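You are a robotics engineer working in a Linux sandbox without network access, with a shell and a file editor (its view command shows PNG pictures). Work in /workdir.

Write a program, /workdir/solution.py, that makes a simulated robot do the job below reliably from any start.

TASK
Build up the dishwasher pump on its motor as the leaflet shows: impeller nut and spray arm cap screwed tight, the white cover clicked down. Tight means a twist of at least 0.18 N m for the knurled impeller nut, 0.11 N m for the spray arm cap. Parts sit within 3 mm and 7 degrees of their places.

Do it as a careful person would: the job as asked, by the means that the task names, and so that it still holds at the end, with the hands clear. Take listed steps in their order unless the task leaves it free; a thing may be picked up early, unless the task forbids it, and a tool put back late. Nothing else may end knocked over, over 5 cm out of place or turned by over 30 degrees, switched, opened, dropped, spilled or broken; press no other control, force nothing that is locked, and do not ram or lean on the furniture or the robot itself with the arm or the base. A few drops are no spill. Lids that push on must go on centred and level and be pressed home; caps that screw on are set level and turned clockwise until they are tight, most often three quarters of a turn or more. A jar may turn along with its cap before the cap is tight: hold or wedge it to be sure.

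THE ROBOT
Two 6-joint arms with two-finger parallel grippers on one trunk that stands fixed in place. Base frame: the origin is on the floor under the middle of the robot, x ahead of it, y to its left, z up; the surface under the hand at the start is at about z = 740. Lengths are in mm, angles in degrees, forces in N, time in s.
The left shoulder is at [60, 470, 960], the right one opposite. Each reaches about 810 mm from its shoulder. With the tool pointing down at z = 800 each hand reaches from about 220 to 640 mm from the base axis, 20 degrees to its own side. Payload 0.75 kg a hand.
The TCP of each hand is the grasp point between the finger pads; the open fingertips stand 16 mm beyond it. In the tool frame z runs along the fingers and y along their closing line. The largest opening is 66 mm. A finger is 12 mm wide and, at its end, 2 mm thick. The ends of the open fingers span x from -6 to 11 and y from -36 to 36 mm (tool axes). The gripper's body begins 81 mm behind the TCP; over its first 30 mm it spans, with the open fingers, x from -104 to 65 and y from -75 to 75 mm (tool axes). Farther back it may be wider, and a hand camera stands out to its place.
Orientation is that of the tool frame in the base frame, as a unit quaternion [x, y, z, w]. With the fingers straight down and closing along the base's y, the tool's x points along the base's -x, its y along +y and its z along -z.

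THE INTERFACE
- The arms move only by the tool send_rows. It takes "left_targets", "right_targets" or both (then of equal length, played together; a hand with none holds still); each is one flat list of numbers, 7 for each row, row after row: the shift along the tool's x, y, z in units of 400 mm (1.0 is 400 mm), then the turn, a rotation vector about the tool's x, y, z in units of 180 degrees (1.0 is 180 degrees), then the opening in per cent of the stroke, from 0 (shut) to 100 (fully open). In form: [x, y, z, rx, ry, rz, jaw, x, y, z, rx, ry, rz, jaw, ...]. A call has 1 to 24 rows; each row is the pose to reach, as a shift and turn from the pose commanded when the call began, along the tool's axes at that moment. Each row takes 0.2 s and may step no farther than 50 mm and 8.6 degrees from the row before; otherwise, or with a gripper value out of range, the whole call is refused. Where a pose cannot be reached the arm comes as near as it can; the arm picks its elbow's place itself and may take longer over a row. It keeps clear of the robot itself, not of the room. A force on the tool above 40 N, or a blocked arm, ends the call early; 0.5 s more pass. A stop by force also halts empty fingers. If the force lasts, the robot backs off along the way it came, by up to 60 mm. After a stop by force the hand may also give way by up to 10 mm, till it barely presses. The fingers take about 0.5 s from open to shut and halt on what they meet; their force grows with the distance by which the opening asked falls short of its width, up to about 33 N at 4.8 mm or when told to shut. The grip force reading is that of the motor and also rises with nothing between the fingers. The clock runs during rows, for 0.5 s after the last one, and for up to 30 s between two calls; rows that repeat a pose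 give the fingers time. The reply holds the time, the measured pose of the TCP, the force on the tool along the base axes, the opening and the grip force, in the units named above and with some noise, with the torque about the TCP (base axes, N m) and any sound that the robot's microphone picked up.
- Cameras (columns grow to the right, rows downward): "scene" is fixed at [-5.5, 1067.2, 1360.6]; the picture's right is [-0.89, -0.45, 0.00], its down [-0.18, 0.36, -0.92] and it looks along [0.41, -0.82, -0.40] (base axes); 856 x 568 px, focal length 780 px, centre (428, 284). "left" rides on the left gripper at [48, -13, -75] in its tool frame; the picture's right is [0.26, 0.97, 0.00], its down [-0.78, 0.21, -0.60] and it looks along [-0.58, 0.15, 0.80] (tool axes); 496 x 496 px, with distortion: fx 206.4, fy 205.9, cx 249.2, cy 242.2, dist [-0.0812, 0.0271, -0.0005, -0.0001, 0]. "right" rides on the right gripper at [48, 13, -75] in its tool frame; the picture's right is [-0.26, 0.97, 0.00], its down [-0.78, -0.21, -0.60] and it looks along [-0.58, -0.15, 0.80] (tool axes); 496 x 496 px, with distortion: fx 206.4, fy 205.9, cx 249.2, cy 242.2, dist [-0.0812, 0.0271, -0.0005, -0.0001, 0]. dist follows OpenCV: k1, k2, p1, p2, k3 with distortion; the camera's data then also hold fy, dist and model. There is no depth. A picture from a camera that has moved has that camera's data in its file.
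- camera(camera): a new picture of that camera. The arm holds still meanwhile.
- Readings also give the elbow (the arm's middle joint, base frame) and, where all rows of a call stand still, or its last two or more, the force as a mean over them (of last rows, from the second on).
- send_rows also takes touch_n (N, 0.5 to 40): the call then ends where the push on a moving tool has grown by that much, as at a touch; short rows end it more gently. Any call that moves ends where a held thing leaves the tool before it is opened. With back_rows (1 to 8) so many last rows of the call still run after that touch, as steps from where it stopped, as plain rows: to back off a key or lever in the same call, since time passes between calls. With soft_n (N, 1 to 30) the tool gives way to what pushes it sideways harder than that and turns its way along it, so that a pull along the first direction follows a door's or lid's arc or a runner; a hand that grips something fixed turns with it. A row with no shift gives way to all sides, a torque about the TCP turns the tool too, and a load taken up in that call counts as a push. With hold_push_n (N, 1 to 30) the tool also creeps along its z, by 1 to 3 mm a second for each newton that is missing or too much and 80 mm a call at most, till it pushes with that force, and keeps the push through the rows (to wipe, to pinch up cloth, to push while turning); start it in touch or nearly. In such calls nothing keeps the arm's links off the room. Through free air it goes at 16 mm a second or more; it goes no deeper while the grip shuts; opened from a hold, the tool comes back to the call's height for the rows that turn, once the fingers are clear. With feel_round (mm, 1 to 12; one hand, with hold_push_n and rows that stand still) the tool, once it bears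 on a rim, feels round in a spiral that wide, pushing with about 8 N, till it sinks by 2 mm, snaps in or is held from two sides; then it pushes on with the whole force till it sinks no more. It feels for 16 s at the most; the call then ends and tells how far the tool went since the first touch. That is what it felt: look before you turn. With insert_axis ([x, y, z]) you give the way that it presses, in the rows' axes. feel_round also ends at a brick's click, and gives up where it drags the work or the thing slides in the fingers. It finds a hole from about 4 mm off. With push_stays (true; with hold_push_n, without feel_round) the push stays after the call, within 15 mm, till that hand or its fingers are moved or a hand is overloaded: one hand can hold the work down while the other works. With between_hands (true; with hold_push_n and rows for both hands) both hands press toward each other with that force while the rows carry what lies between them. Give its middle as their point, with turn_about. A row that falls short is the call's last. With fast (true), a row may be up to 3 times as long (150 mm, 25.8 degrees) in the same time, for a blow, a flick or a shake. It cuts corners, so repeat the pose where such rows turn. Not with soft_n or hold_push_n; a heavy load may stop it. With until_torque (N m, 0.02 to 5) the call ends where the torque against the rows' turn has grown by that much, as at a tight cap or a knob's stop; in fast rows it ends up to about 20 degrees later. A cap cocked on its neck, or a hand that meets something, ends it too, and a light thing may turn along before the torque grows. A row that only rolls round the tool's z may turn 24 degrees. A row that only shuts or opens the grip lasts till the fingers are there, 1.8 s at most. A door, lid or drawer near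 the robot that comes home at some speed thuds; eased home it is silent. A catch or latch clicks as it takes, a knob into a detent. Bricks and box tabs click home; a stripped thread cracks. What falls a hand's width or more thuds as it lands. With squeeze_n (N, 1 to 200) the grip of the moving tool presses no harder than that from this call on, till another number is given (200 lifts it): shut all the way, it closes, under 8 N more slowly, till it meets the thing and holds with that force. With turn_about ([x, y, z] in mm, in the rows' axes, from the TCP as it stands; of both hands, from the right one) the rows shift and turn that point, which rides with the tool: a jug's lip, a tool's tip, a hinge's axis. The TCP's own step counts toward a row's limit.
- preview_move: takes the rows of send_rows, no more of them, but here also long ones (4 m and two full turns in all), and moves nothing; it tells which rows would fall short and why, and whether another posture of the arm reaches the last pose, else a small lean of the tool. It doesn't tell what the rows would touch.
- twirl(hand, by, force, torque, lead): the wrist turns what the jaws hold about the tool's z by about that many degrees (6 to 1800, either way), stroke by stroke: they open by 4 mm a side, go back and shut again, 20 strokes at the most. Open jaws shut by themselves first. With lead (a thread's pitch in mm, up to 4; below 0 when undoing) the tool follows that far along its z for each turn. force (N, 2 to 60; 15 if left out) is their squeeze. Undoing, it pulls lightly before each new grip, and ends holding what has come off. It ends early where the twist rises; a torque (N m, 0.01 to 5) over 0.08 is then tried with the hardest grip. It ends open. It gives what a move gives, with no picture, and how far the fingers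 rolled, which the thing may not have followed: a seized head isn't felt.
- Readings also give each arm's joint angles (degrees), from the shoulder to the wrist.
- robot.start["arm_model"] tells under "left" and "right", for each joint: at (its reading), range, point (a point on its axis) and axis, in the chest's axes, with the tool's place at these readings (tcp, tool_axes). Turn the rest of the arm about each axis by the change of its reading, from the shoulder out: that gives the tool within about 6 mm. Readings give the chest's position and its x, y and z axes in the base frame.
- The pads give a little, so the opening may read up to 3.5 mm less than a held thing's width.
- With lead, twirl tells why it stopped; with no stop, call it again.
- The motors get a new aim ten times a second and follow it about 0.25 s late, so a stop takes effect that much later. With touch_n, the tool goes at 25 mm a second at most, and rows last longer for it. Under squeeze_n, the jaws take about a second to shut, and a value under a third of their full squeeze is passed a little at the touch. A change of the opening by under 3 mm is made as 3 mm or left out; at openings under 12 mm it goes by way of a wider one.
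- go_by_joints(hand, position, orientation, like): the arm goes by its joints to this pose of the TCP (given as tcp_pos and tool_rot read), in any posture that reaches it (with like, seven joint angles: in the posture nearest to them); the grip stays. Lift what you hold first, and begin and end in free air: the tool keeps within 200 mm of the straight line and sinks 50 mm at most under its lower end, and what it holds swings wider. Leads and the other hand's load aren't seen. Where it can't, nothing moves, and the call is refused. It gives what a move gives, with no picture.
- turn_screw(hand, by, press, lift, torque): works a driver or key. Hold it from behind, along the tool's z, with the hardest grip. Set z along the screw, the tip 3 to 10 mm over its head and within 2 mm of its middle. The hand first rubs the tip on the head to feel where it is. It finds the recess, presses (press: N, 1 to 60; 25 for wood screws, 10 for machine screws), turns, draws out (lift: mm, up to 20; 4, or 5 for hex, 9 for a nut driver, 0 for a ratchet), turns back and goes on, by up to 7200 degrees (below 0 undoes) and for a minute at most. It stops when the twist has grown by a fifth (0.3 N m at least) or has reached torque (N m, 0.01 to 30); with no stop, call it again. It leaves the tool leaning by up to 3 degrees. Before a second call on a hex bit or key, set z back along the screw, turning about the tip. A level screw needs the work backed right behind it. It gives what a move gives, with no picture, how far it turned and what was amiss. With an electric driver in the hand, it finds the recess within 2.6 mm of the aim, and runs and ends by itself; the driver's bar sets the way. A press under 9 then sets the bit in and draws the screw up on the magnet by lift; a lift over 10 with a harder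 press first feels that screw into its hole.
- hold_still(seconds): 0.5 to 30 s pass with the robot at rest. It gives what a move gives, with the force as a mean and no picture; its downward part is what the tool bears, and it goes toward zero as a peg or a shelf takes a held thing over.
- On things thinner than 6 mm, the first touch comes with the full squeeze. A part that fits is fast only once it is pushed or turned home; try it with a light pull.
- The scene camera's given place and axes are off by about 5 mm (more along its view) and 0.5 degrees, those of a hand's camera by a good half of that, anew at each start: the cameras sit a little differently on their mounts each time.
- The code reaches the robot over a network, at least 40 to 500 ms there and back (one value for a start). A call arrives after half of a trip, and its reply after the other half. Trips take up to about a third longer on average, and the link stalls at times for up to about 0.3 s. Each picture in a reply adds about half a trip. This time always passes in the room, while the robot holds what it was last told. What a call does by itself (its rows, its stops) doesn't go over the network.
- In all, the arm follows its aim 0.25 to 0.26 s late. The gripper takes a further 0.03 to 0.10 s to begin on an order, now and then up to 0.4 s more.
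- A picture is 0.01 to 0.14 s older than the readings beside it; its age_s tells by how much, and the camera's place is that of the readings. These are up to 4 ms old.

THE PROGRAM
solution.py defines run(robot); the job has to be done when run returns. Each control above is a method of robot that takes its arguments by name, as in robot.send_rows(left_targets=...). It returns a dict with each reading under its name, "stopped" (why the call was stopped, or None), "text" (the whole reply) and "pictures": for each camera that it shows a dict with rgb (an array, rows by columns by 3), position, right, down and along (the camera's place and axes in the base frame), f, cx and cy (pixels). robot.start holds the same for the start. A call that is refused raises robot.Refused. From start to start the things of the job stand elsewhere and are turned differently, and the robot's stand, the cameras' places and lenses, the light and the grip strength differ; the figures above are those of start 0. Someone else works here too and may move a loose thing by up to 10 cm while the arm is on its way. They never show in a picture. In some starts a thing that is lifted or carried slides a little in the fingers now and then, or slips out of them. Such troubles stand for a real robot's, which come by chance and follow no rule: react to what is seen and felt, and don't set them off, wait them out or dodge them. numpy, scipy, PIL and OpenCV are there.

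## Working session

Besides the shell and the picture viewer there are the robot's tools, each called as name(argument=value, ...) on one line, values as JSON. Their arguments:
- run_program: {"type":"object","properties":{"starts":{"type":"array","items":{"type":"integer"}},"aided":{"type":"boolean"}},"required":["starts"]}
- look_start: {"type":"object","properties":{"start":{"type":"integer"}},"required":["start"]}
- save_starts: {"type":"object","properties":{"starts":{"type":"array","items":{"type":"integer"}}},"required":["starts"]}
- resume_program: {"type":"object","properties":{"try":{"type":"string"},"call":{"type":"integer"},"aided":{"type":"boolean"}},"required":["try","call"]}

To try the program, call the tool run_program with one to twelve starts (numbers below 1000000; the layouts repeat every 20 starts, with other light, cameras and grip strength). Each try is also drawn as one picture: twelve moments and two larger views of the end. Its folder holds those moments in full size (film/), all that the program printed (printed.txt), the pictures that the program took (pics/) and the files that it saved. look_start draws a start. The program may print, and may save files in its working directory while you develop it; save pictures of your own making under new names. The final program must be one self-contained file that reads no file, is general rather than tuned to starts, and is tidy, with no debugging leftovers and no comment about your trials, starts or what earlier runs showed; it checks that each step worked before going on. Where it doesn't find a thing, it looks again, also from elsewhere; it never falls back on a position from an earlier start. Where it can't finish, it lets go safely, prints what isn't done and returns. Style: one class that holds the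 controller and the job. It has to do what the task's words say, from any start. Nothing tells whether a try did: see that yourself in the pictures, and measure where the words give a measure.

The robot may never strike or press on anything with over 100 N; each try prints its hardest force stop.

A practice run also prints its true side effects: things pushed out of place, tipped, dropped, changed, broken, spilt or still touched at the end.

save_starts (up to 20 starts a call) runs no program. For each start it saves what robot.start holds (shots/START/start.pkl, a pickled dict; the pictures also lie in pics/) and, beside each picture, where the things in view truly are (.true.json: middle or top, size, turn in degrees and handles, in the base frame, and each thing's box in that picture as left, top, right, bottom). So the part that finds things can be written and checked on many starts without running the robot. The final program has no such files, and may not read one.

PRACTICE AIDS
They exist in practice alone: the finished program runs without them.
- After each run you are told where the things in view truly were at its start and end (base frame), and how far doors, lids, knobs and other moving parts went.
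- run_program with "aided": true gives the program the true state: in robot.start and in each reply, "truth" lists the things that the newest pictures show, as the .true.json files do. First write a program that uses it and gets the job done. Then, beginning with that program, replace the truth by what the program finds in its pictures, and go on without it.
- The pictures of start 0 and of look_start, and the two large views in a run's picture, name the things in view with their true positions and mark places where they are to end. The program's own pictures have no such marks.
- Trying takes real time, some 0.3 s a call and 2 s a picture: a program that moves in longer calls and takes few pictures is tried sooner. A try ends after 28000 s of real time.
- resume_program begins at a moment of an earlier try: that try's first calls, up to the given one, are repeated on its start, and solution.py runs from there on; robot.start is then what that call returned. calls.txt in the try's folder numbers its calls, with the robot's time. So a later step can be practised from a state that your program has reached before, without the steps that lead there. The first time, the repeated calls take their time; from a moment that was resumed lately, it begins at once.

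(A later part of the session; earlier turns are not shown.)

run_program(starts=[2], aided=true)

```text
start 2: the program ran to its end; ended at 59 s after 68 calls; force stops 0; side effects: none; picture: runs/003_start2/film.png
truly, at the start (base frame, mm): dishwasher pump motor middle [407.0, -7.0, 801.0], turned 171.0 degrees; shaft seal middle [282.0, 160.0, 748.0], turned -96.0 degrees; green drain impeller middle [295.0, 248.0, 758.0], turned -60.0 degrees; pump plate middle [304.0, 367.0, 750.0], turned -155.0 degrees; brass washer middle [352.0, 153.0, 748.0], turned -96.0 degrees; blue wash impeller middle [439.0, 175.0, 754.0], turned -96.0 degrees; mesh filter middle [484.0, 322.0, 766.0], turned -96.0 degrees; red bearing ring middle [381.0, -192.0, 748.0], turned -87.0 degrees; red bearing ring middle [414.0, -306.0, 748.0], turned 17.0 degrees; spray arm middle [422.0, -375.0, 753.0], turned 3.0 degrees; knurled impeller nut middle [519.0, 167.0, 750.0], turned -96.0 degrees; pump cover middle [493.0, -225.0, 795.0], turned -87.0 degrees; spray arm cap middle [304.0, -236.0, 757.0], turned -87.0 degrees; wide pump tray middle [408.0, 264.0, 746.0], turned -96.0 degrees; spray arm tray middle [417.0, -290.0, 746.0], turned -87.0 degrees; pump leaflet middle [706.0, 44.0, 873.0], turned -90.0 degrees
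truly, at the end (base frame, mm): dishwasher pump motor middle [344.0, -4.0, 801.0], turned 168.0 degrees; shaft seal middle [282.0, 160.0, 748.0], turned -96.0 degrees; pump plate middle [304.0, 367.0, 750.0], turned -155.0 degrees; brass washer middle [352.0, 153.0, 748.0], turned -96.0 degrees; blue wash impeller middle [439.0, 175.0, 754.0], turned -96.0 degrees; mesh filter middle [484.0, 321.0, 766.0], turned -96.0 degrees; red bearing ring middle [381.0, -192.0, 748.0], turned -87.0 degrees; red bearing ring middle [414.0, -306.0, 748.0], turned 17.0 degrees; spray arm middle [422.0, -375.0, 753.0], turned 3.0 degrees; knurled impeller nut middle [519.0, 167.0, 750.0], turned -96.0 degrees; pump cover middle [493.0, -225.0, 795.0], turned -87.0 degrees; spray arm cap middle [304.0, -236.0, 757.0], turned -87.0 degrees; spray arm tray middle [417.0, -290.0, 746.0], turned -87.0 degrees; wide pump tray middle [408.0, 264.0, 746.0], turned -96.0 degrees; swivel spout middle [650.0, 555.0, 792.0], turned -90.0 degrees; spout rest middle [653.0, 555.0, 763.0], turned -90.0 degrees
] None []
left cmd [330 160 890] err [-2.1 76.8 -8.7] [ 0.46  0.46 -0.11] None []
left cmd [282 160 830] err [ 1.4 73.1  4.6] [-0.92 -0.92  0.  ] None []
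left cmd [282 160 795] err [ 0.5 73.5  4.4] [-0.92 -0.92  0.  ] None []
left cmd [282 160 830] err [ -6.1  81.  -11. ] [0.57 0.46 0.  ] None []
left cmd [295 248 830] err [-1.9 75.4 -7.2] [ 0.    0.34 -0.23] None []
left cmd [295 248 795] err [ 2.9 73.9  4.6] [-1.03 -1.03 -0.11] None []
left cmd [295 248 830] err [-4.6 78.1 -8.2] [ 0.    0.69 -0.11] None []
left cmd [304 367 830] err [-1.  74.  -7.2] [-0.8   0.46 -0.34] None []
left cmd [304 367 795] err [ 2.3 74.7  0.6] [-1.03 -1.03  0.  ] None []
left cmd [304 367 830] err [-5.  75.1 -8.8] [-0.92  0.92 -0.11] None []
left cmd [352 153 830] err [-2.9 76.6  0.6] [-0.8  -0.57  0.11] None []
left cmd [352 153 795] err [ 1.4 73.3  5.4] [-0.92 -0.8   0.11] None []
left cmd [352 153 830] err [ -5.   78.4 -11.4] [0.57 1.03 0.  ] None []
left cmd [439 175 830] err [-4.8 75.9  2.2] [-0.57 -0.46 -0.11] None []
left cmd [439 175 795] err [ 0.9 73.1 10.7] [-0.8  -0.92  0.11] None []
left cmd [439 175 830] err [ -6.6  77.4 -15. ] [ 0.57  1.38 -0.11] None []
left cmd [519 167 830] err [-3.8 75.6  1.6] [-0.57 -0.23 -0.11] None []
left cmd [519 167 795] err [ 0.9 74.5  5.7] [-0.69 -0.57 -0.11] None []
left cmd [519 167 830] err [ -7.4  78.6 -21.6] [ 0.46  1.83 -0.23] None []
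left cmd [484 322 830] err [ -1.8  74.  -12.2] [-0.46  1.38 -0.11] None []
left cmd [484 322 810] err [ 1.5 74.2  3.7] [-0.92 -0.46  0.  ] None []
left cmd [484 322 830] err [ -6.3  75.3 -14.8] [-0.46  1.83 -0.11] None []
right cmd [ 381 -192  900] err [1.7 1.3 6.5] [ 0.46 -0.57  0.  ] None []
right cmd [ 381 -192  795] err [3.6 2.7 6.4] [ 0.46 -0.46 -0.11] None []
right cmd [ 381 -192  900] err [ -3.1  -1.8 -15.2] [-0.92  1.26 -0.11] None []
right cmd [ 304 -236  900] err [ 1.8 -0.4 -6.3] [-0.34  0.8   0.11] None []
right cmd [ 304 -236  800] err [2.2 2.1 4.3] [ 0.69 -0.46  0.  ] None []
right cmd [ 304 -236  900] err [-1.6 -3.3 -9.9] [-0.46  1.15 -0.11] None []
right cmd [ 422 -375  900] err [-3.5  3.   0.4] [0.69 0.   0.  ] None []
right cmd [ 422 -375  800] err [2.  3.4 4. ] [ 0.8  -0.34 -0.11] None []
right cmd [ 422 -375  900] err [ -3.1  -2.4 -12.8] [ 0.46  1.83 -0.11] None []
right cmd [ 460 -225  900] err [-2.   0.   3.6] [0.69 0.23 0.  ] None []
right cmd [ 460 -225  880] err [1.3 2.3 8.6] [ 0.8  -0.23 -0.11] None []
right cmd [ 460 -225  900] err [-2.2  0.7 -7.2] [0.   1.26 0.  ] None []
```

```bash
cd /workdir; ls runs/003_start2 runs/003_start2/*/ | head -80; head -c 9000 runs/003_start2/printed.txt; head -20 runs/003_start2/calls.txt
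```

```text
runs/003_start2:
calls.txt
film
film.png
log.pkl
pics
printed.txt
solution.py

runs/003_start2/film/:
00_0s.png
01_6s.png
02_11s.png
03_17s.png
04_22s.png
05_27s.png
06_32s.png
07_38s.png
08_44s.png
09_50s.png
10_56s.png
11_59s.png

runs/003_start2/pics/:
000_left.json
000_left.png
000_right.json
000_right.png
000_scene.json
000_scene.png
002_left.json
002_left.png
004_left.json
004_left.png
006_left.json
006_left.png
009_left.json
009_left.png
011_left.json
011_left.png
013_left.json
013_left.png
015_left.json
015_left.png
018_left.json
018_left.png
021_left.json
021_left.png
023_left.json
023_left.png
026_left.json
026_left.png
030_left.json
030_left.png
035_left.json
035_left.png
040_left.json
040_left.png
044_left.json
044_left.png
049_left.json
049_left.png
054_left.json
054_left.png
058_left.json
058_left.png
063_right.json
063_right.png
068_right.json
068_right.png
072_right.json
072_right.png
077_right.json
077_right.png
/workdir/runs/003_start2 True 3.13.15 (main, Aug  5 2026, 12:25:43) [GCC 15.3.0] 2
['Refused', 'start']
[{'name': 'dishwasher pump motor', 'centre': [407.0, -7.0, 801.0], 'size': [140.0, 140.0, 123.0], 'yaw': 171.0, 'tilt': 0, 'foot_top_z': [740.0, 863.0]}, {'name': 'shaft seal', 'centre': [282.0, 160.0, 748.0], 'size': [28.0, 28.0, 9.0], 'yaw': -96.0, 'tilt': 0, 'foot_top_z': [744.0, 753.0]}, {'name': 'green drain impeller', 'centre': [295.0, 248.0, 758.0], 'size': [58.0, 58.0, 29.0], 'yaw': -60.0, 'tilt': 0, 'foot_top_z': [744.0, 773.0]}, {'name': 'pump plate', 'centre': [304.0, 367.0, 750.0], 'size': [92.0, 92.0, 13.0], 'yaw': -155.0, 'tilt': 0, 'foot_top_z': [744.0, 757.0]}, {'name': 'brass washer', 'centre': [352.0, 153.0, 748.0], 'size': [22.0, 22.0, 8.0], 'yaw': -96.0, 'tilt': 0, 'foot_top_z': [744.0, 752.0]}, {'name': 'blue wash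 impeller', 'centre': [439.0, 175.0, 754.0], 'size': [60.0, 60.0, 20.0], 'yaw': -96.0, 'tilt': 0, 'foot_top_z': [744.0, 764.0]}, {'name': 'mesh filter', 'centre': [484.0, 322.0, 766.0], 'size': [131.0, 131.0, 45.0], 'yaw': -96.0, 'tilt': 0, 'foot_top_z': [744.0, 789.0]}, {'name': 'red bearing ring', 'centre': [381.0, -192.0, 748.0], 'size': [40.0, 40.0, 8.0], 'yaw': -87.0, 'tilt': 0, 'foot_top_z': [744.0, 752.0]}, {'name': 'red bearing ring', 'centre': [414.0, -306.0, 748.0], 'size': [40.0, 40.0, 8.0], 'yaw': 17.0, 'tilt': 0, 'foot_top_z': [744.0, 752.0]}, {'name': 'spray arm', 'centre': [422.0, -375.0, 753.0], 'size': [300.0, 50.0, 18.0], 'yaw': 3.0, 'tilt': 0, 'foot_top_z': [744.0, 762.0]}, {'name': 'knurled impeller nut', 'centre': [519.0, 167.0, 750.0], 'size': [26.0, 26.0, 12.0], 'yaw': -96.0, 'tilt': 0, 'foot_top_z': [744.0, 756.0]}, {'name': 'pump cover', 'centre': [493.0, -225.0, 795.0], 'size': [92.0, 92.0, 102.0], 'yaw': -87.0, 'tilt': 0, 'foot_top_z': [744.0, 846.0]}, {'name': 'spray arm cap', 'centre': [304.0, -236.0, 757.0], 'size': [40.0, 40.0, 27.0], 'yaw': -87.0, 'tilt': 0, 'foot_top_z': [744.0, 771.0]}, {'name': 'wide pump tray', 'centre': [408.0, 264.0, 746.0], 'size': [320.0, 330.0, 12.0], 'yaw': -96.0, 'tilt': 0, 'foot_top_z': [740.0, 752.0]}, {'name': 'spray arm tray', 'centre': [417.0, -290.0, 746.0], 'size': [320.0, 330.0, 12.0], 'yaw': -87.0, 'tilt': 0, 'foot_top_z': [740.0, 752.0]}, {'name': 'pump leaflet', 'centre': [706.0, 44.0, 873.0], 'size': [420.0, 193.0, 265.0], 'yaw': -90.0, 'tilt': 0, 'foot_top_z': [740.0, 1005.0]}]
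left cmd [450  80 980] err [-1.7  0.7  2.8] [ 0.04  0.3  -0.23] None []
clock: 1.9
left_tcp_pos: [448.3, 80.7, 982.8]
left_tool_rot: [0.002, 0.985, 0.0, 0.171]
left_contact_force: [-2.6, 2.9, -0.1]
left_wrist_torque: [0.06, 0.07, 0.02]
left_finger_gap: 66.0
left_grasp_force: 0.1
left_joint angles: [50.5, 30.8, 0.0, 62.3, -15.6, 74.6, 52.8]
left_elbow: [190.1, 311.9, 1187.1]
right_tcp_pos: [261.3, -125.4, 1082.3]
right_tool_rot: [-0.001, 1.0, -0.006, -0.001]
right_contact_force: [0.9, -0.4, 0.8]
right_wrist_torque: [-0.01, 0.06, -0.01]
right_finger_gap: 66.0
right_grasp_force: 0.0
right_joint angles: [59.8, 8.5, 0.0, 75.0, -0.2, 97.2, 59.7]
right_elbow: [111.9, -380.8, 1248.0]
left joints allow a turn about the tool's z of: [220.0, -120.0]
chest position: [-0.2, 0.2, 960.0]
chest axes: [[1.0, 0.0, 0.0], [0.0, 1.0, 0.0], [0.0, 0.0, 1.0]]
dict_keys(['stopped', 'text', 'clock', 'left_tcp_pos', 'left_tool_rot', 'left_contact_force', 'left_wrist_torque', 'left_finger_gap', 'left_grasp_force', 'left_joint angles', 'left_elbow', 'right_tcp_pos', 'right_tool_rot', 'right_contact_force', 'right_wrist_torque', 'right_finger_gap', 'right_grasp_force', 'right_joint angles', 'right_elbow', "left joints allow a turn about the tool's z of", 'chest position', 'chest axes', 'truth', 'pictures'])
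taken
dict_keys(['stopped', 'text', 'taken', 'truth', 'pictures'])
left cmd [560 100 940] err [-0.7 -4.1  0.8] [-0.25  0.4   0.06] None []
left cmd [560  20 940] err [-0.8 40.4 -0.8] [-0.14  0.51  0.09] None []
left cmd [600 100 930] err [ -3.8  39.7 -24.2] [1.14 1.93 0.14] None []
left cmd [600  40 930] err [-1.1 58.   4.7] [-0.81 -0.18 -0.06] None []
left cmd [560 100 860] err [ -3.4  56.3 -20. ] [ 0.86  1.93 -0.16] None []
left cmd [560  20 860] err [ 0.5 57.9  2.8] [-0.04 -0.07 -0.36] None []
left cmd [560 -40 860] err [-0.2 75.5  2.3] [-0.25 -0.18  0.06] None []
left cmd [560  20 940] err [ -2.6  75.9 -22.3] [1.14 1.21 0.14] None []
left cmd [407  -7 920] err [  2.4  76.  -16.6] [ 1.03  0.46 -0.23] None []
left cmd [380  -7 890] err [  0.7  76.8 -13.9] [ 1.26  0.8  -0.23] None []
left cmd [330  -7 890] err [  0.1  78.9 -11.7] [ 1.26  0.57 -0.11] None []
left cmd [330 160 890] err [-2.1 76.8 -8.7] [ 0.46  0.46 -0.11] None []
left cmd [282 160 830] err [ 1.4 73.1  4.6] [-0.92 -0.92  0.  ] None []
left cmd [282 160 795] err [ 0.5 73.5  4.4] [-0.92 -0.92  0.  ] None []
left cmd [282 160 830] err [ -6.1  81.  -11. ] [0.57 0.46 0.  ] None []
left cmd [295 248 830] err [-1.9 75.4 -7.2] [ 0.    0.34 -0.23] None []
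left cmd [295 248 795] err [ 2.9 73.9  4.6] [-1.03 -1.03 -0.11] None []
left cmd [295 248 830] err [-4.6 78.1 -8.2] [ 0.    0.69 -0.11] None []
left cmd [304 367 830] err [-1.  74.  -7.2] [-0.8   0.46 -0.34] None []
left cmd [304 367 795] err [ 2.3 74.7  0.6] [-1.03 -1.03  0.  ] None []
left cmd [304 367 830] err [-5.  75.1 -8.8] [-0.92  0.92 -0.11] None []
left cmd [352 153 830] err [-2.9 76.6  0.6] [-0.8  -0.57  0.11] None []
left cmd [352 153 795] err [ 1.4 73.3  5.4] [-0.92 -0.8   0.11] None []
left cmd [352 153 830] err [ -5.   78.4 -11.4] [0.57 1.03 0.  ] None []
left cmd [439 175 830] err [-4.8 75.9  2.2] [-0.57 -0.46 -0.11] None []
left cmd [439 175 795] err [ 0.9 73.1 10.7] [-0.8  -0.92  0.11] None []
left cmd [439 175 830] err [ -6.6  77.4 -15. ] [ 0.57  1.38 -0.11] None []
left cmd [519 167 830] err [-3.8 75.6  1.6] [-0.57 -0.23 -0.11] None []
left cmd [519 167 795] err [ 0.9 74.5  5.7] [-0.69 -0.57 -0.11] None []
left cmd [519 167 830] err [ -7.4  78.6 -21.6] [ 0.46  1.83 -0.23] None []
left cmd [484 322 830] err [ -1.8  74.  -12.2] [-0.46  1.38 -0.11] None []
left cmd [484 322 810] err [ 1.5 74.2  3.7] [-0.92 -0.46  0.  ] None []
left cmd [484 322 830] err [ -6.3  75.3 -14.8] [-0.46  1.83 -0.11] None []
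right cmd [ 381 -192  900] err [1.7 1.3 6.5] [ 0.46 -0.57  0.  ] None []
right cmd [ 381 -192  795] err [3.6 2.7 6.4] [ 0.46 -0.46 -0.11] None []
right cmd [ 381 -192  900] err [ -3.1  -1.8 -15.2] [-0.92  1.26 -0.11] None []
right cmd [ 304 -236  900] err [ 1.8 -0.4 -6.3] [-0.34  0.8   0.11] None []
right cmd [ 304 -236  800] err [2.2 2.1 4.3] [ 0.69 -0.46  0.  ] None []
right cmd [ 304 -236  900] err [-1.6 -3.3 -9.9] [-0.46  1.15 -0.11] None []
right cmd [ 422 -375  900] err [-3.5  3.   0.4] [0.69 0.   0.  ] None []
right cmd [ 422 -375  800] err [2.  3.4 4. ] [ 0.8  -0.34 -0.11] None []
right cmd [ 422 -375  900] err [ -3.1  -2.4 -12.8] [ 0.46  1.83 -0.11] None []
right cmd [ 460 -225  900] err [-2.   0.   3.6] [0.69 0.23 0.  ] None []
right cmd [ 460 -225  880] err [1.3 2.3 8.6] [ 0.8  -0.23 -0.11] None []
right cmd [ 460 -225  900] err [-2.2  0.7 -7.2] [0.   1.26 0.  ] None []
1 1.9 s send_rows
2 1.9 s camera
3 3.5 s send_rows
4 3.6 s camera
5 4.6 s send_rows
6 4.7 s camera
7 6.0 s send_rows
8 6.1 s camera
9 7.2 s send_rows
10 7.2 s camera
11 8.9 s send_rows
12 8.9 s camera
13 10.1 s send_rows
14 10.2 s camera
15 11.3 s send_rows
16 11.4 s camera
17 12.8 s send_rows
18 14.6 s send_rows
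19 14.6 s camera
20 15.6 s send_rows
```

View /workdir/runs/003_start2/film.png

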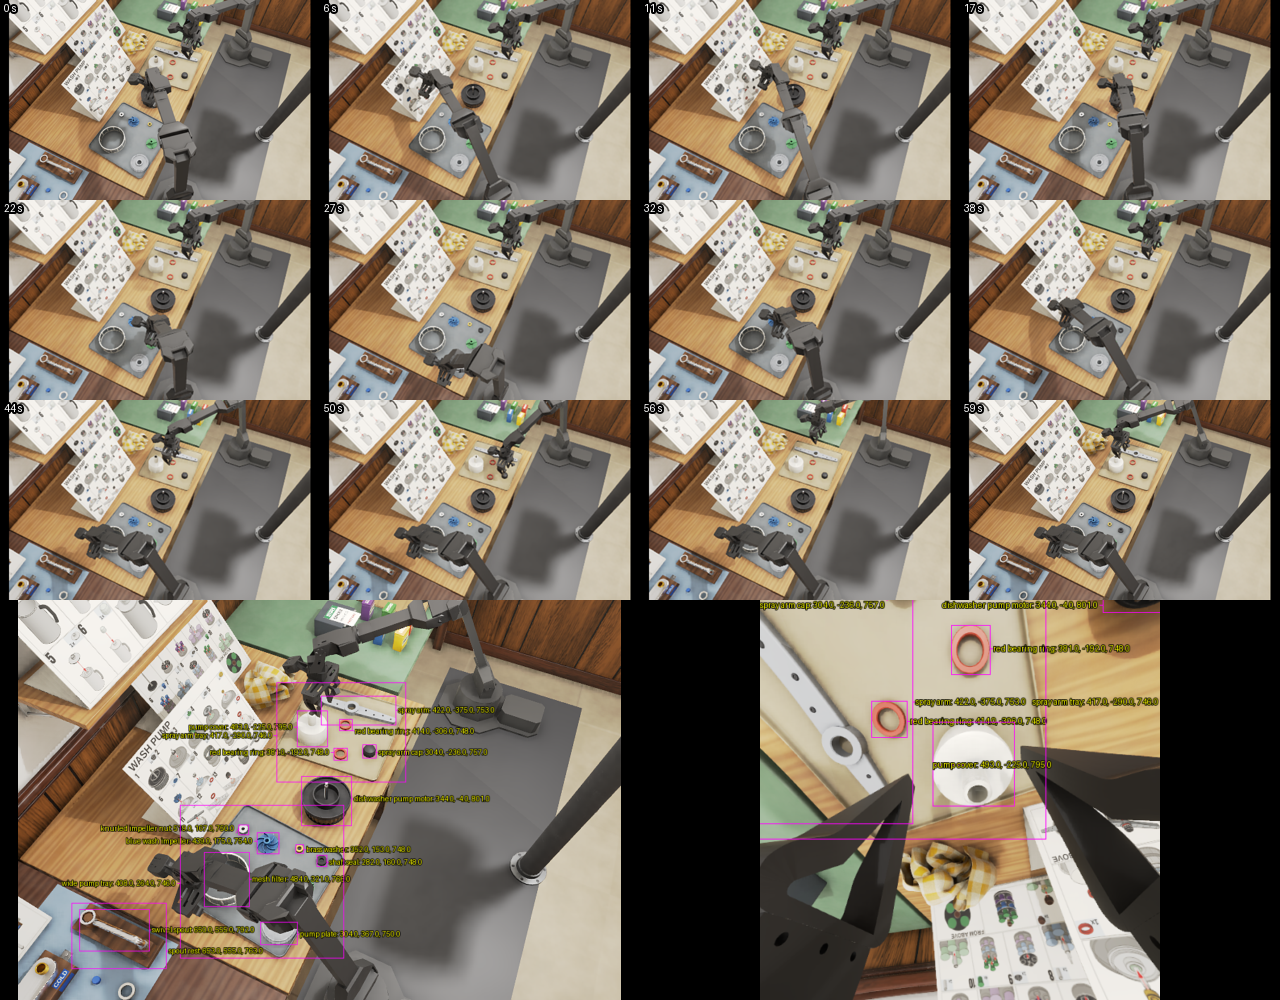

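```bash
cd /workdir; cat > tools/mont.py <<'EOF'
import sys
from PIL import Image, ImageDraw
# mont.py out cols scale rot files...
out,cols,scale,rot=sys.argv[1],int(sys.argv[2]),float(sys.argv[3]),int(sys.argv[4])
fs=sys.argv[5:]
ims=[Image.open(f).convert('RGB') for f in fs]
ims=[i.rotate(rot) if rot else i for i in ims]
w=int(max(i.width for i in ims)*scale); h=int(max(i.height for i in ims)*scale)
W=Image.new('RGB',(w*cols,h*((len(ims)+cols-1)//cols)))
for k,(i,f) in enumerate(zip(ims,fs)):
    i=i.resize((int(i.width*scale),int(i.height*scale)),Image.LANCZOS)
    d=ImageDraw.Draw(i); d.rectangle((0,0,130,12),fill=(0,0,0)); d.text((2,0),f.split('/')[-1],fill=(255,255,0))
    W.paste(i,(w*(k%cols),h*(k//cols)))
W.save(out)
EOF
P=runs/003_start2/pics; python3 tools/mont.py tmp/a.png 2 1.8 180 $P/004_left.png $P/009_left.png $P/013_left.png $P/018_left.png;  python3 tools/mont.py tmp/b.png 4 0.9 180 $P/02[1-9]*.png $P/0[3-7]*.png
```

```text
(no output)
```

View /workdir/tmp/a.png

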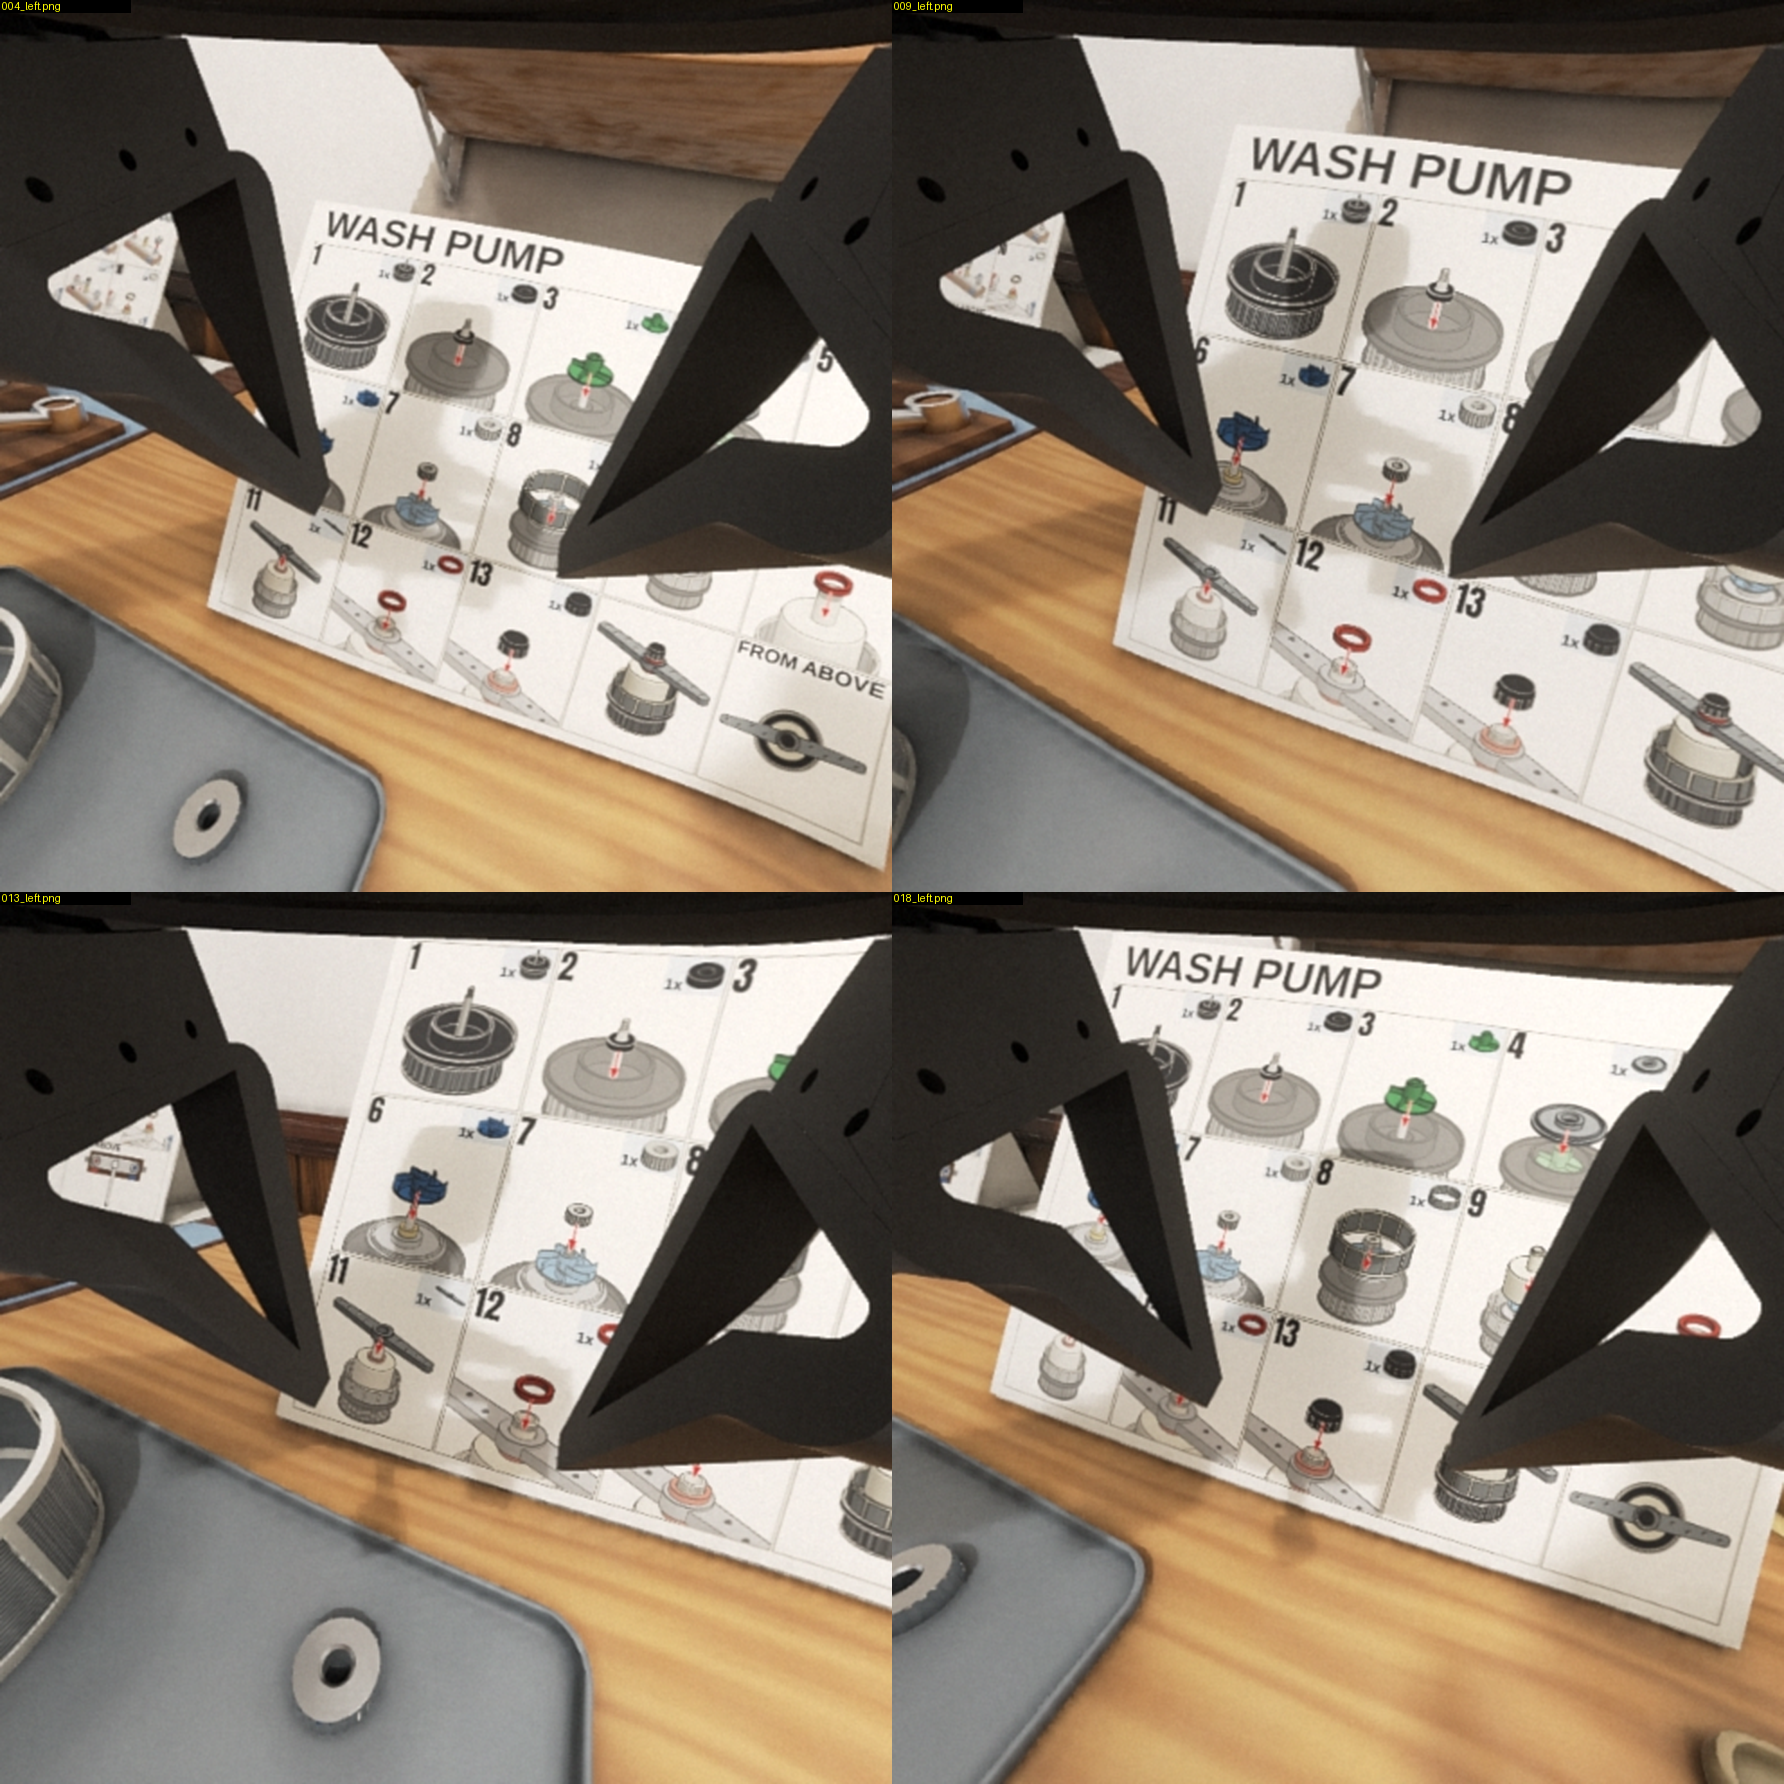

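View /workdir/tmp/b.png

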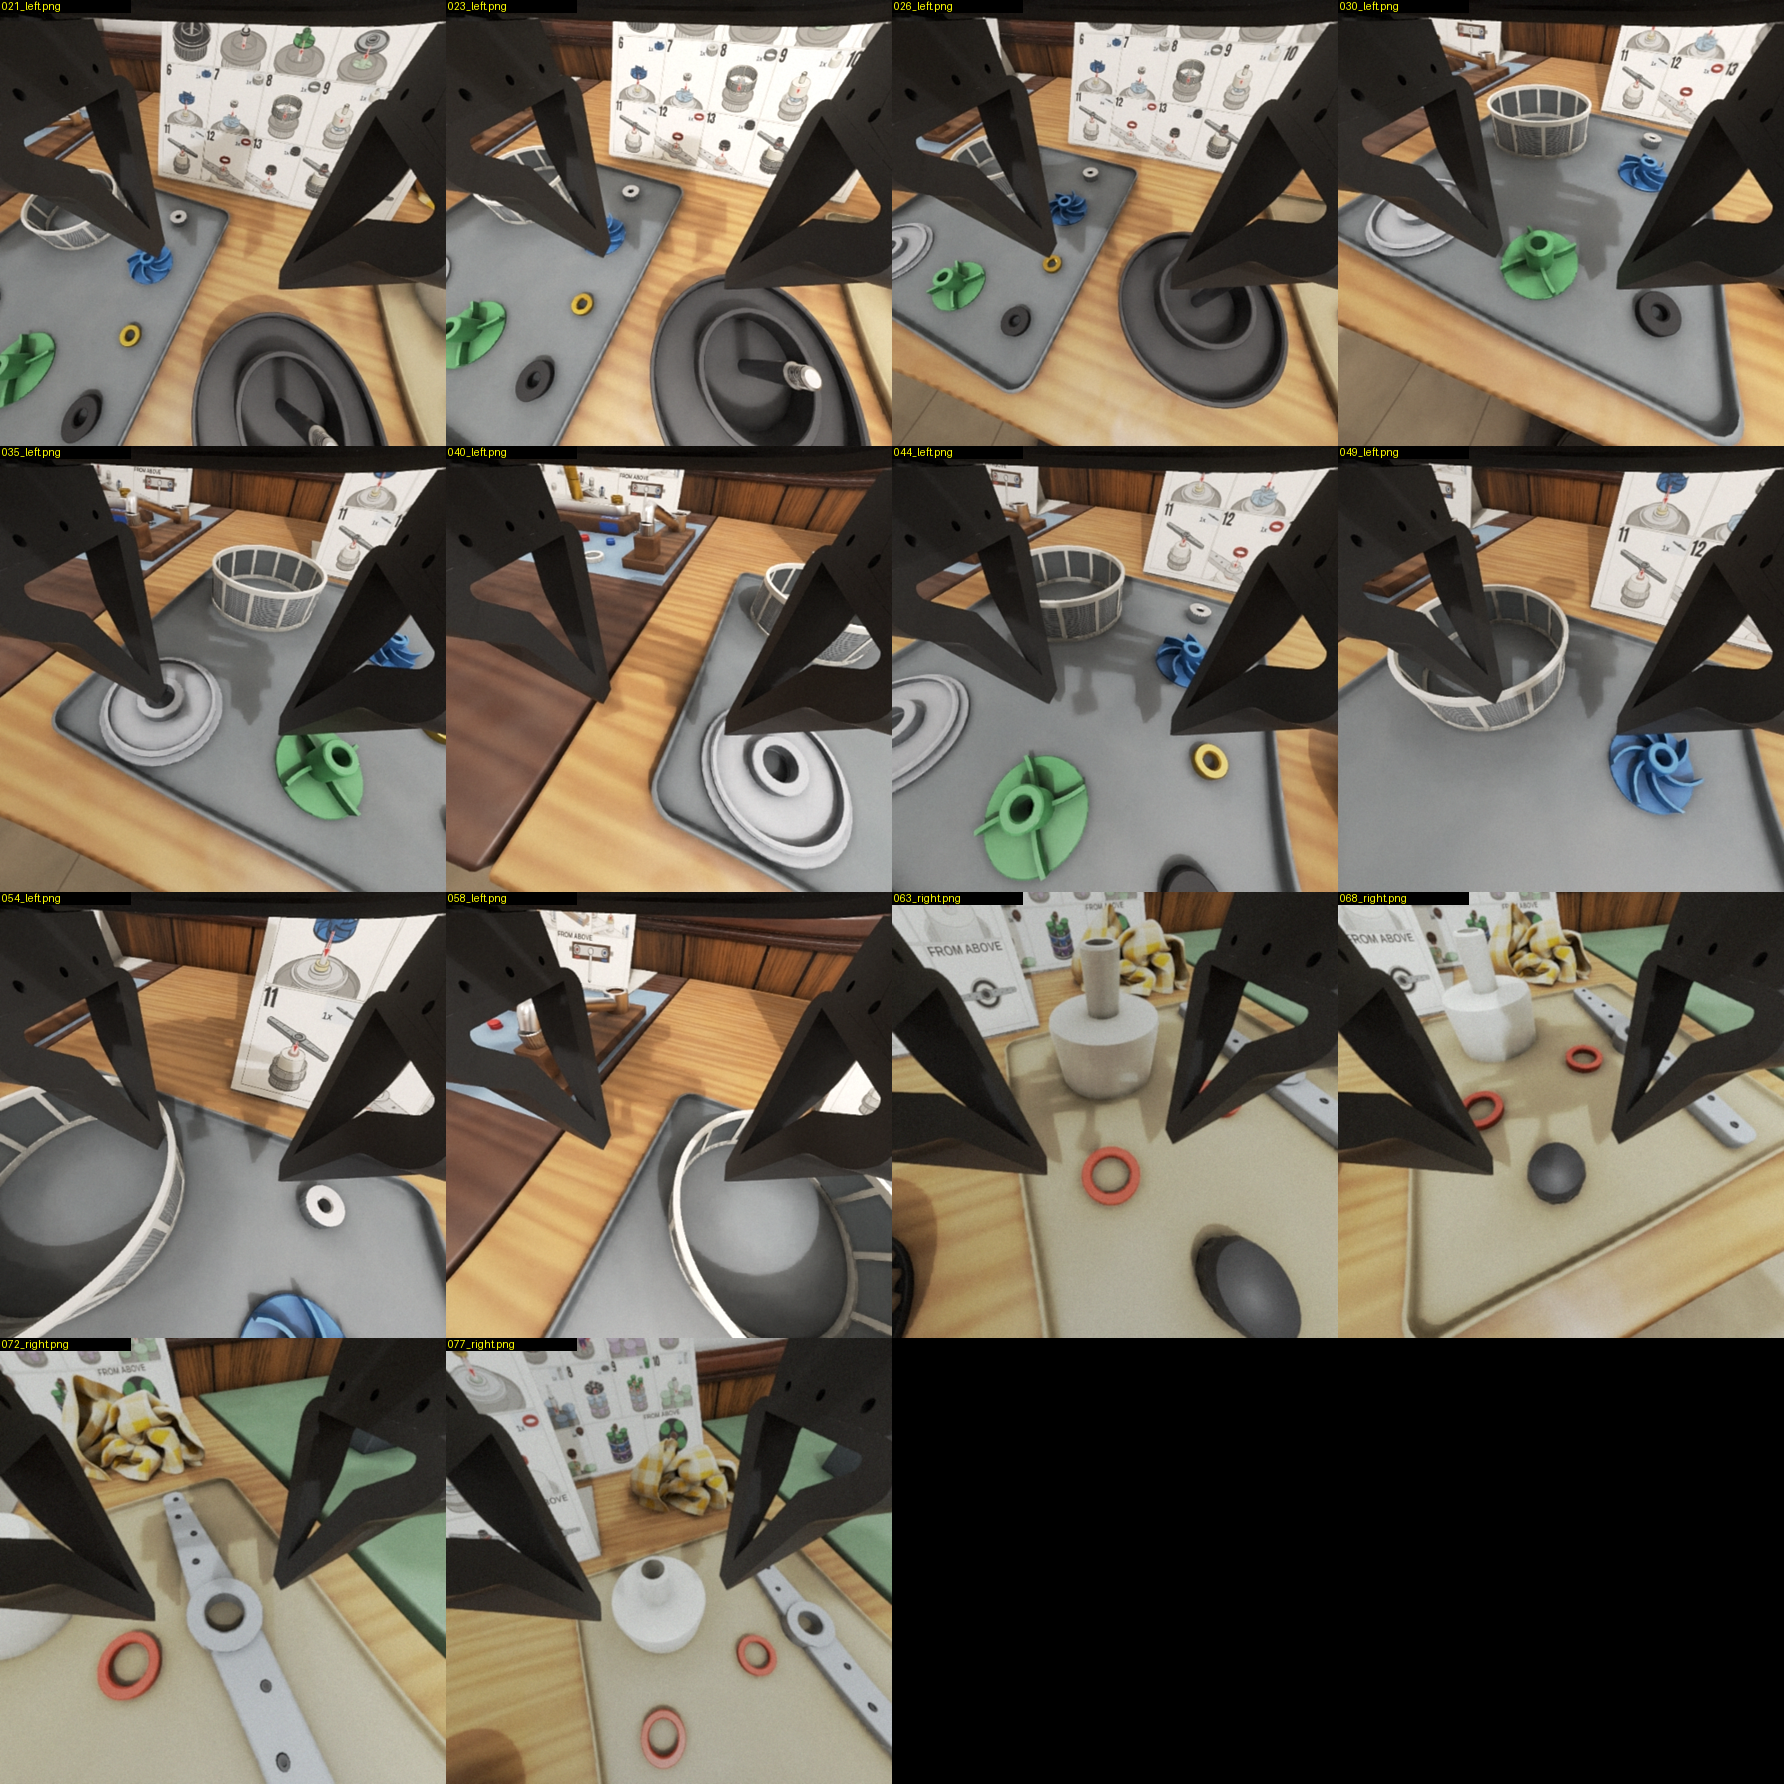

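```bash
cd /workdir
python3 - <<'EOF'
import pickle, numpy as np
from scipy.spatial.transform import Rotation as Rot
np.set_printoptions(precision=3,suppress=True,linewidth=150)
for s in [0,1,5,9]:
    st=pickle.load(open(f'/workdir/shots/{s}/start.pkl','rb'))
    for h in ['left','right']:
        m=st['arm_model'][h]
        # zero configuration
        T=np.eye(4); pts=[];axs=[]
        for a,p,w in zip(m['at'],m['point'],m['axis']):
            p=np.array(p);w=np.array(w)
            pts.append(T[:3,:3]@p+T[:3,3]); axs.append(T[:3,:3]@w)
            if np.linalg.norm(w)<.5: continue
            R=Rot.from_rotvec(-np.radians(a)*w/np.linalg.norm(w)).as_matrix()
            S=np.eye(4);S[:3,:3]=R;S[:3,3]=p-R@p
            T=T@S
        print(s,h,'tcp',T[:3,:3]@m['tcp']+T[:3,3])
        if s==0: print(np.c_[pts,axs]); print(T[:3,:3]@np.array(m['tool_axes']).T)
        else: print(np.array(pts)[3:].ravel())
EOF
```

```text
0 left tcp [119.567 469.972 799.719]
[[ 60.    470.    -48.      0.      0.     -1.   ]
 [ 60.    470.      0.      0.      1.      0.   ]
 [ 60.    470.      0.      0.      0.      0.   ]
 [119.536 470.035 300.003   0.      1.     -0.   ]
 [119.531 469.962 500.026   0.      0.     -1.   ]
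 [119.581 469.957 600.002   0.      1.      0.   ]
 [119.613 470.021 704.712  -0.      0.     -1.   ]]
[[ 1.     0.001 -0.001]
 [-0.001  1.    -0.   ]
 [ 0.001  0.     1.   ]]
0 right tcp [ 119.384 -469.986  799.879]
[[  60.    -470.     -48.1      0.       0.       1.   ]
 [  60.    -470.       0.      -0.       1.       0.   ]
 [  60.    -470.       0.       0.       0.       0.   ]
 [ 119.513 -469.983  300.003   -0.       1.       0.   ]
 [ 119.509 -470.014  500.063   -0.      -0.       1.   ]
 [ 119.507 -469.991  600.062    0.       1.       0.   ]
 [ 119.501 -469.984  704.872   -0.       0.       1.   ]]
[[ 1.    -0.001 -0.001]
 [ 0.001  1.    -0.   ]
 [ 0.001  0.     1.   ]]
1 left tcp [119.413 470.034 799.768]
[119.483 469.999 299.992 119.486 470.026 500.018 119.488 469.998 600.058 119.456 469.999 704.763]
1 right tcp [ 119.543 -469.935  799.722]
[ 119.594 -469.982  300.018  119.571 -469.942  499.981  119.607 -469.958  600.002  119.647 -469.979  704.713]
5 left tcp [119.369 469.934 799.675]
[119.524 470.009 299.982 119.49  469.946 500.021 119.525 469.975 599.963 119.502 469.968 704.67 ]
5 right tcp [ 119.483 -469.977  799.781]
[ 119.578 -470.006  299.957  119.526 -469.998  499.918  119.503 -469.987  599.969  119.523 -470.042  704.776]
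9 left tcp [119.345 470.02  799.784]
[119.544 470.042 299.996 119.571 469.991 499.951 119.487 470.006 599.966 119.425 470.041 704.775]
9 right tcp [ 119.475 -470.012  799.713]
[ 119.526 -470.048  299.963  119.472 -470.019  499.967  119.494 -469.966  600.003  119.514 -470.008  704.708]
```

```bash
cd /workdir; mkdir -p dev; cat > dev/kin.py <<'EOF'
import numpy as np, pickle
from scipy.spatial.transform import Rotation as Rot
np.set_printoptions(precision=2,suppress=True,linewidth=170)
def rz(a):
    a=np.radians(a);c,s=np.cos(a),np.sin(a);return np.array([[c,-s,0],[s,c,0],[0,0,1]])
def ry(a):
    a=np.radians(a);c,s=np.cos(a),np.sin(a);return np.array([[c,0,s],[0,1,0],[-s,0,c]])
def rx(a):
    a=np.radians(a);c,s=np.cos(a),np.sin(a);return np.array([[1,0,0],[0,c,-s],[0,s,c]])
SH={'left':np.array([60,470,960.]),'right':np.array([60,-470,960.])}
SG={'left':-1,'right':1}
UP=np.array([59.5,0,300.]); L2=300.; L3=199.75
def fk(h,q):
    "q: 6 angles, all about +z/+y (sign-normalised)"
    R=rz(q[0])@ry(q[1]); p=SH[h]+R@UP
    R=R@ry(q[2]); p=p+R[:,2]*L2
    R=R@rz(q[3])@ry(q[4])@rz(q[5]); return p+R[:,2]*L3,R
def ik(h,p,R):
    w=np.array(p)-R[:,2]*L3-SH[h]
    az=np.degrees(np.arctan2(w[1],w[0])); r=np.hypot(w[0],w[1]); d=np.hypot(r,w[2])
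    L1=np.linalg.norm(UP); a0=np.degrees(np.arctan2(UP[0],UP[2]))
    c=np.clip((d*d-L1*L1-L2*L2)/(2*L1*L2),-1,1); b=np.arccos(c)
    up=np.degrees(np.arctan2(r,w[2])-np.arctan2(L2*np.sin(b),L1+L2*c))
    q2=up-a0; q3=np.degrees(b)+a0
    M=(rz(az)@ry(q2+q3)).T@R
    q5=np.degrees(np.arccos(np.clip(M[2,2],-1,1)))
    q4=np.degrees(np.arctan2(M[1,2],M[0,2])); q6=np.degrees(np.arctan2(M[2,1],-M[2,0]))
    return np.array([az,q2,q3,q4,q5,q6])
def qread(h,r):
    a=np.array(r[h+'_joint angles']); s=SG[h]
    return np.array([s*a[0],a[1],a[3],s*a[4],a[5],s*a[6]])
def pose(h,p,lean=0,roll=0):
    v=np.array(p[:2])-SH[h][:2]; az=np.degrees(np.arctan2(v[1],v[0]))
    return np.array(p,float),rz(az)@ry(180-lean)@rz(roll)
def wristd(h,p,R): return np.linalg.norm(np.array(p)-R[:,2]*L3-SH[h])
class J:
    def __init__(s,robot):
        s.r=robot; s.last=robot.start; s.log=[]
        s.cmd={h:s.read(h) for h in('left','right')}
        s.jaw={'left':100,'right':100}; s.verbose=True
    def read(s,h):
        return np.array(s.last[h+'_tcp_pos']),Rot.from_quat(s.last[h+'_tool_rot']).as_matrix()
    def q(s,h): return ik(h,*s.read(h))
    def rows(s,h,p,R,step=30,hold=0):
        p0,R0=s.cmd[h]
        d=R0.T@(np.array(p)-p0); w=Rot.from_matrix(R0.T@R).as_rotvec(degrees=True)
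        n=max(1,int(np.ceil(max(np.linalg.norm(d)/step,np.linalg.norm(w)/8))))
        rows=[]
        for i in range(1,n+1+hold): k=min(i,n);rows+=list(d*k/n/400)+list(w*k/n/180)+[s.jaw[h]]
        return rows
    def move(s,h,p,R,jaw=None,step=30,hold=0,**kw):
        if jaw is not None: s.jaw[h]=jaw
        if wristd(h,p,R)>595: print('FAR',wristd(h,p,R))
        s.last=s.r.send_rows(**{h+'_targets':s.rows(h,p,R,step,hold)},**kw)
        s.cmd[h]=(np.array(p,float),R)
        q,Q=s.read(h)
        s.log.append(dict(kind='move',h=h,cmd=s.cmd[h],r=s.last))
        if s.verbose: print(h,'cmd',np.round(p,1),'err',q-p,'dq',s.q(h)-ik(h,p,R),'F',s.last[h+'_contact_force'],s.last[h+'_wrist_torque'],s.last['stopped'])
        return s.last
    def go(s,h,p,lean=0,roll=0,**kw): return s.move(h,*pose(h,p,lean,roll),**kw)
    def pic(s,c,tag=''):
        r=s.r.camera(camera=c); s.log.append(dict(kind='pic',c=c,tag=tag,r=r,last=s.last)); return r
    def save(s): pickle.dump(s.log,open('log.pkl','wb'))
    def truth(s,name):
        return [np.array(t['centre']) for t in s.last.get('truth',[]) if name in t['name']]
EOF
cat > solution.py <<'EOF'
import sys; sys.path.insert(0,'/workdir/dev')
from kin import *
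def run(robot):
    j=J(robot); h='left'
    print(qread(h,j.last), j.q(h))
    r=robot.preview_move(left_targets=j.rows(h,*pose(h,[600,0,900])))
    print(r['text'], r.keys())
    r=robot.preview_move(left_targets=[0,0,0,0,0,0,100])
    print(r['text'], r.keys())
    j.go(h,[400,100,900],10)
    q0=ik(h,*j.cmd[h]); j.verbose=False
    for k in range(6):
        print('joint',k)
        for d in [3,3.2,3.4,3.6,3.4,3.0,2.6,2.2,1.8,1.4,1.0,0.6,0.4,0.2,0,0.2,0.4,.8,1.2,1.6,2,2.4,2.8,3,0]:
            q=q0.copy(); q[k]+=d
            j.move(h,*fk(h,q))
            print(d, j.q(h)-q0, j.last[h+'_contact_force'],j.last[h+'_wrist_torque'])
    for i in range(3):
        r=robot.hold_still(seconds=2); j.last=r; print('hold',j.q(h)-q0, j.last[h+'_contact_force'])
    print(r['text'])
    j.save()
EOF
```

```text
(no output)
```

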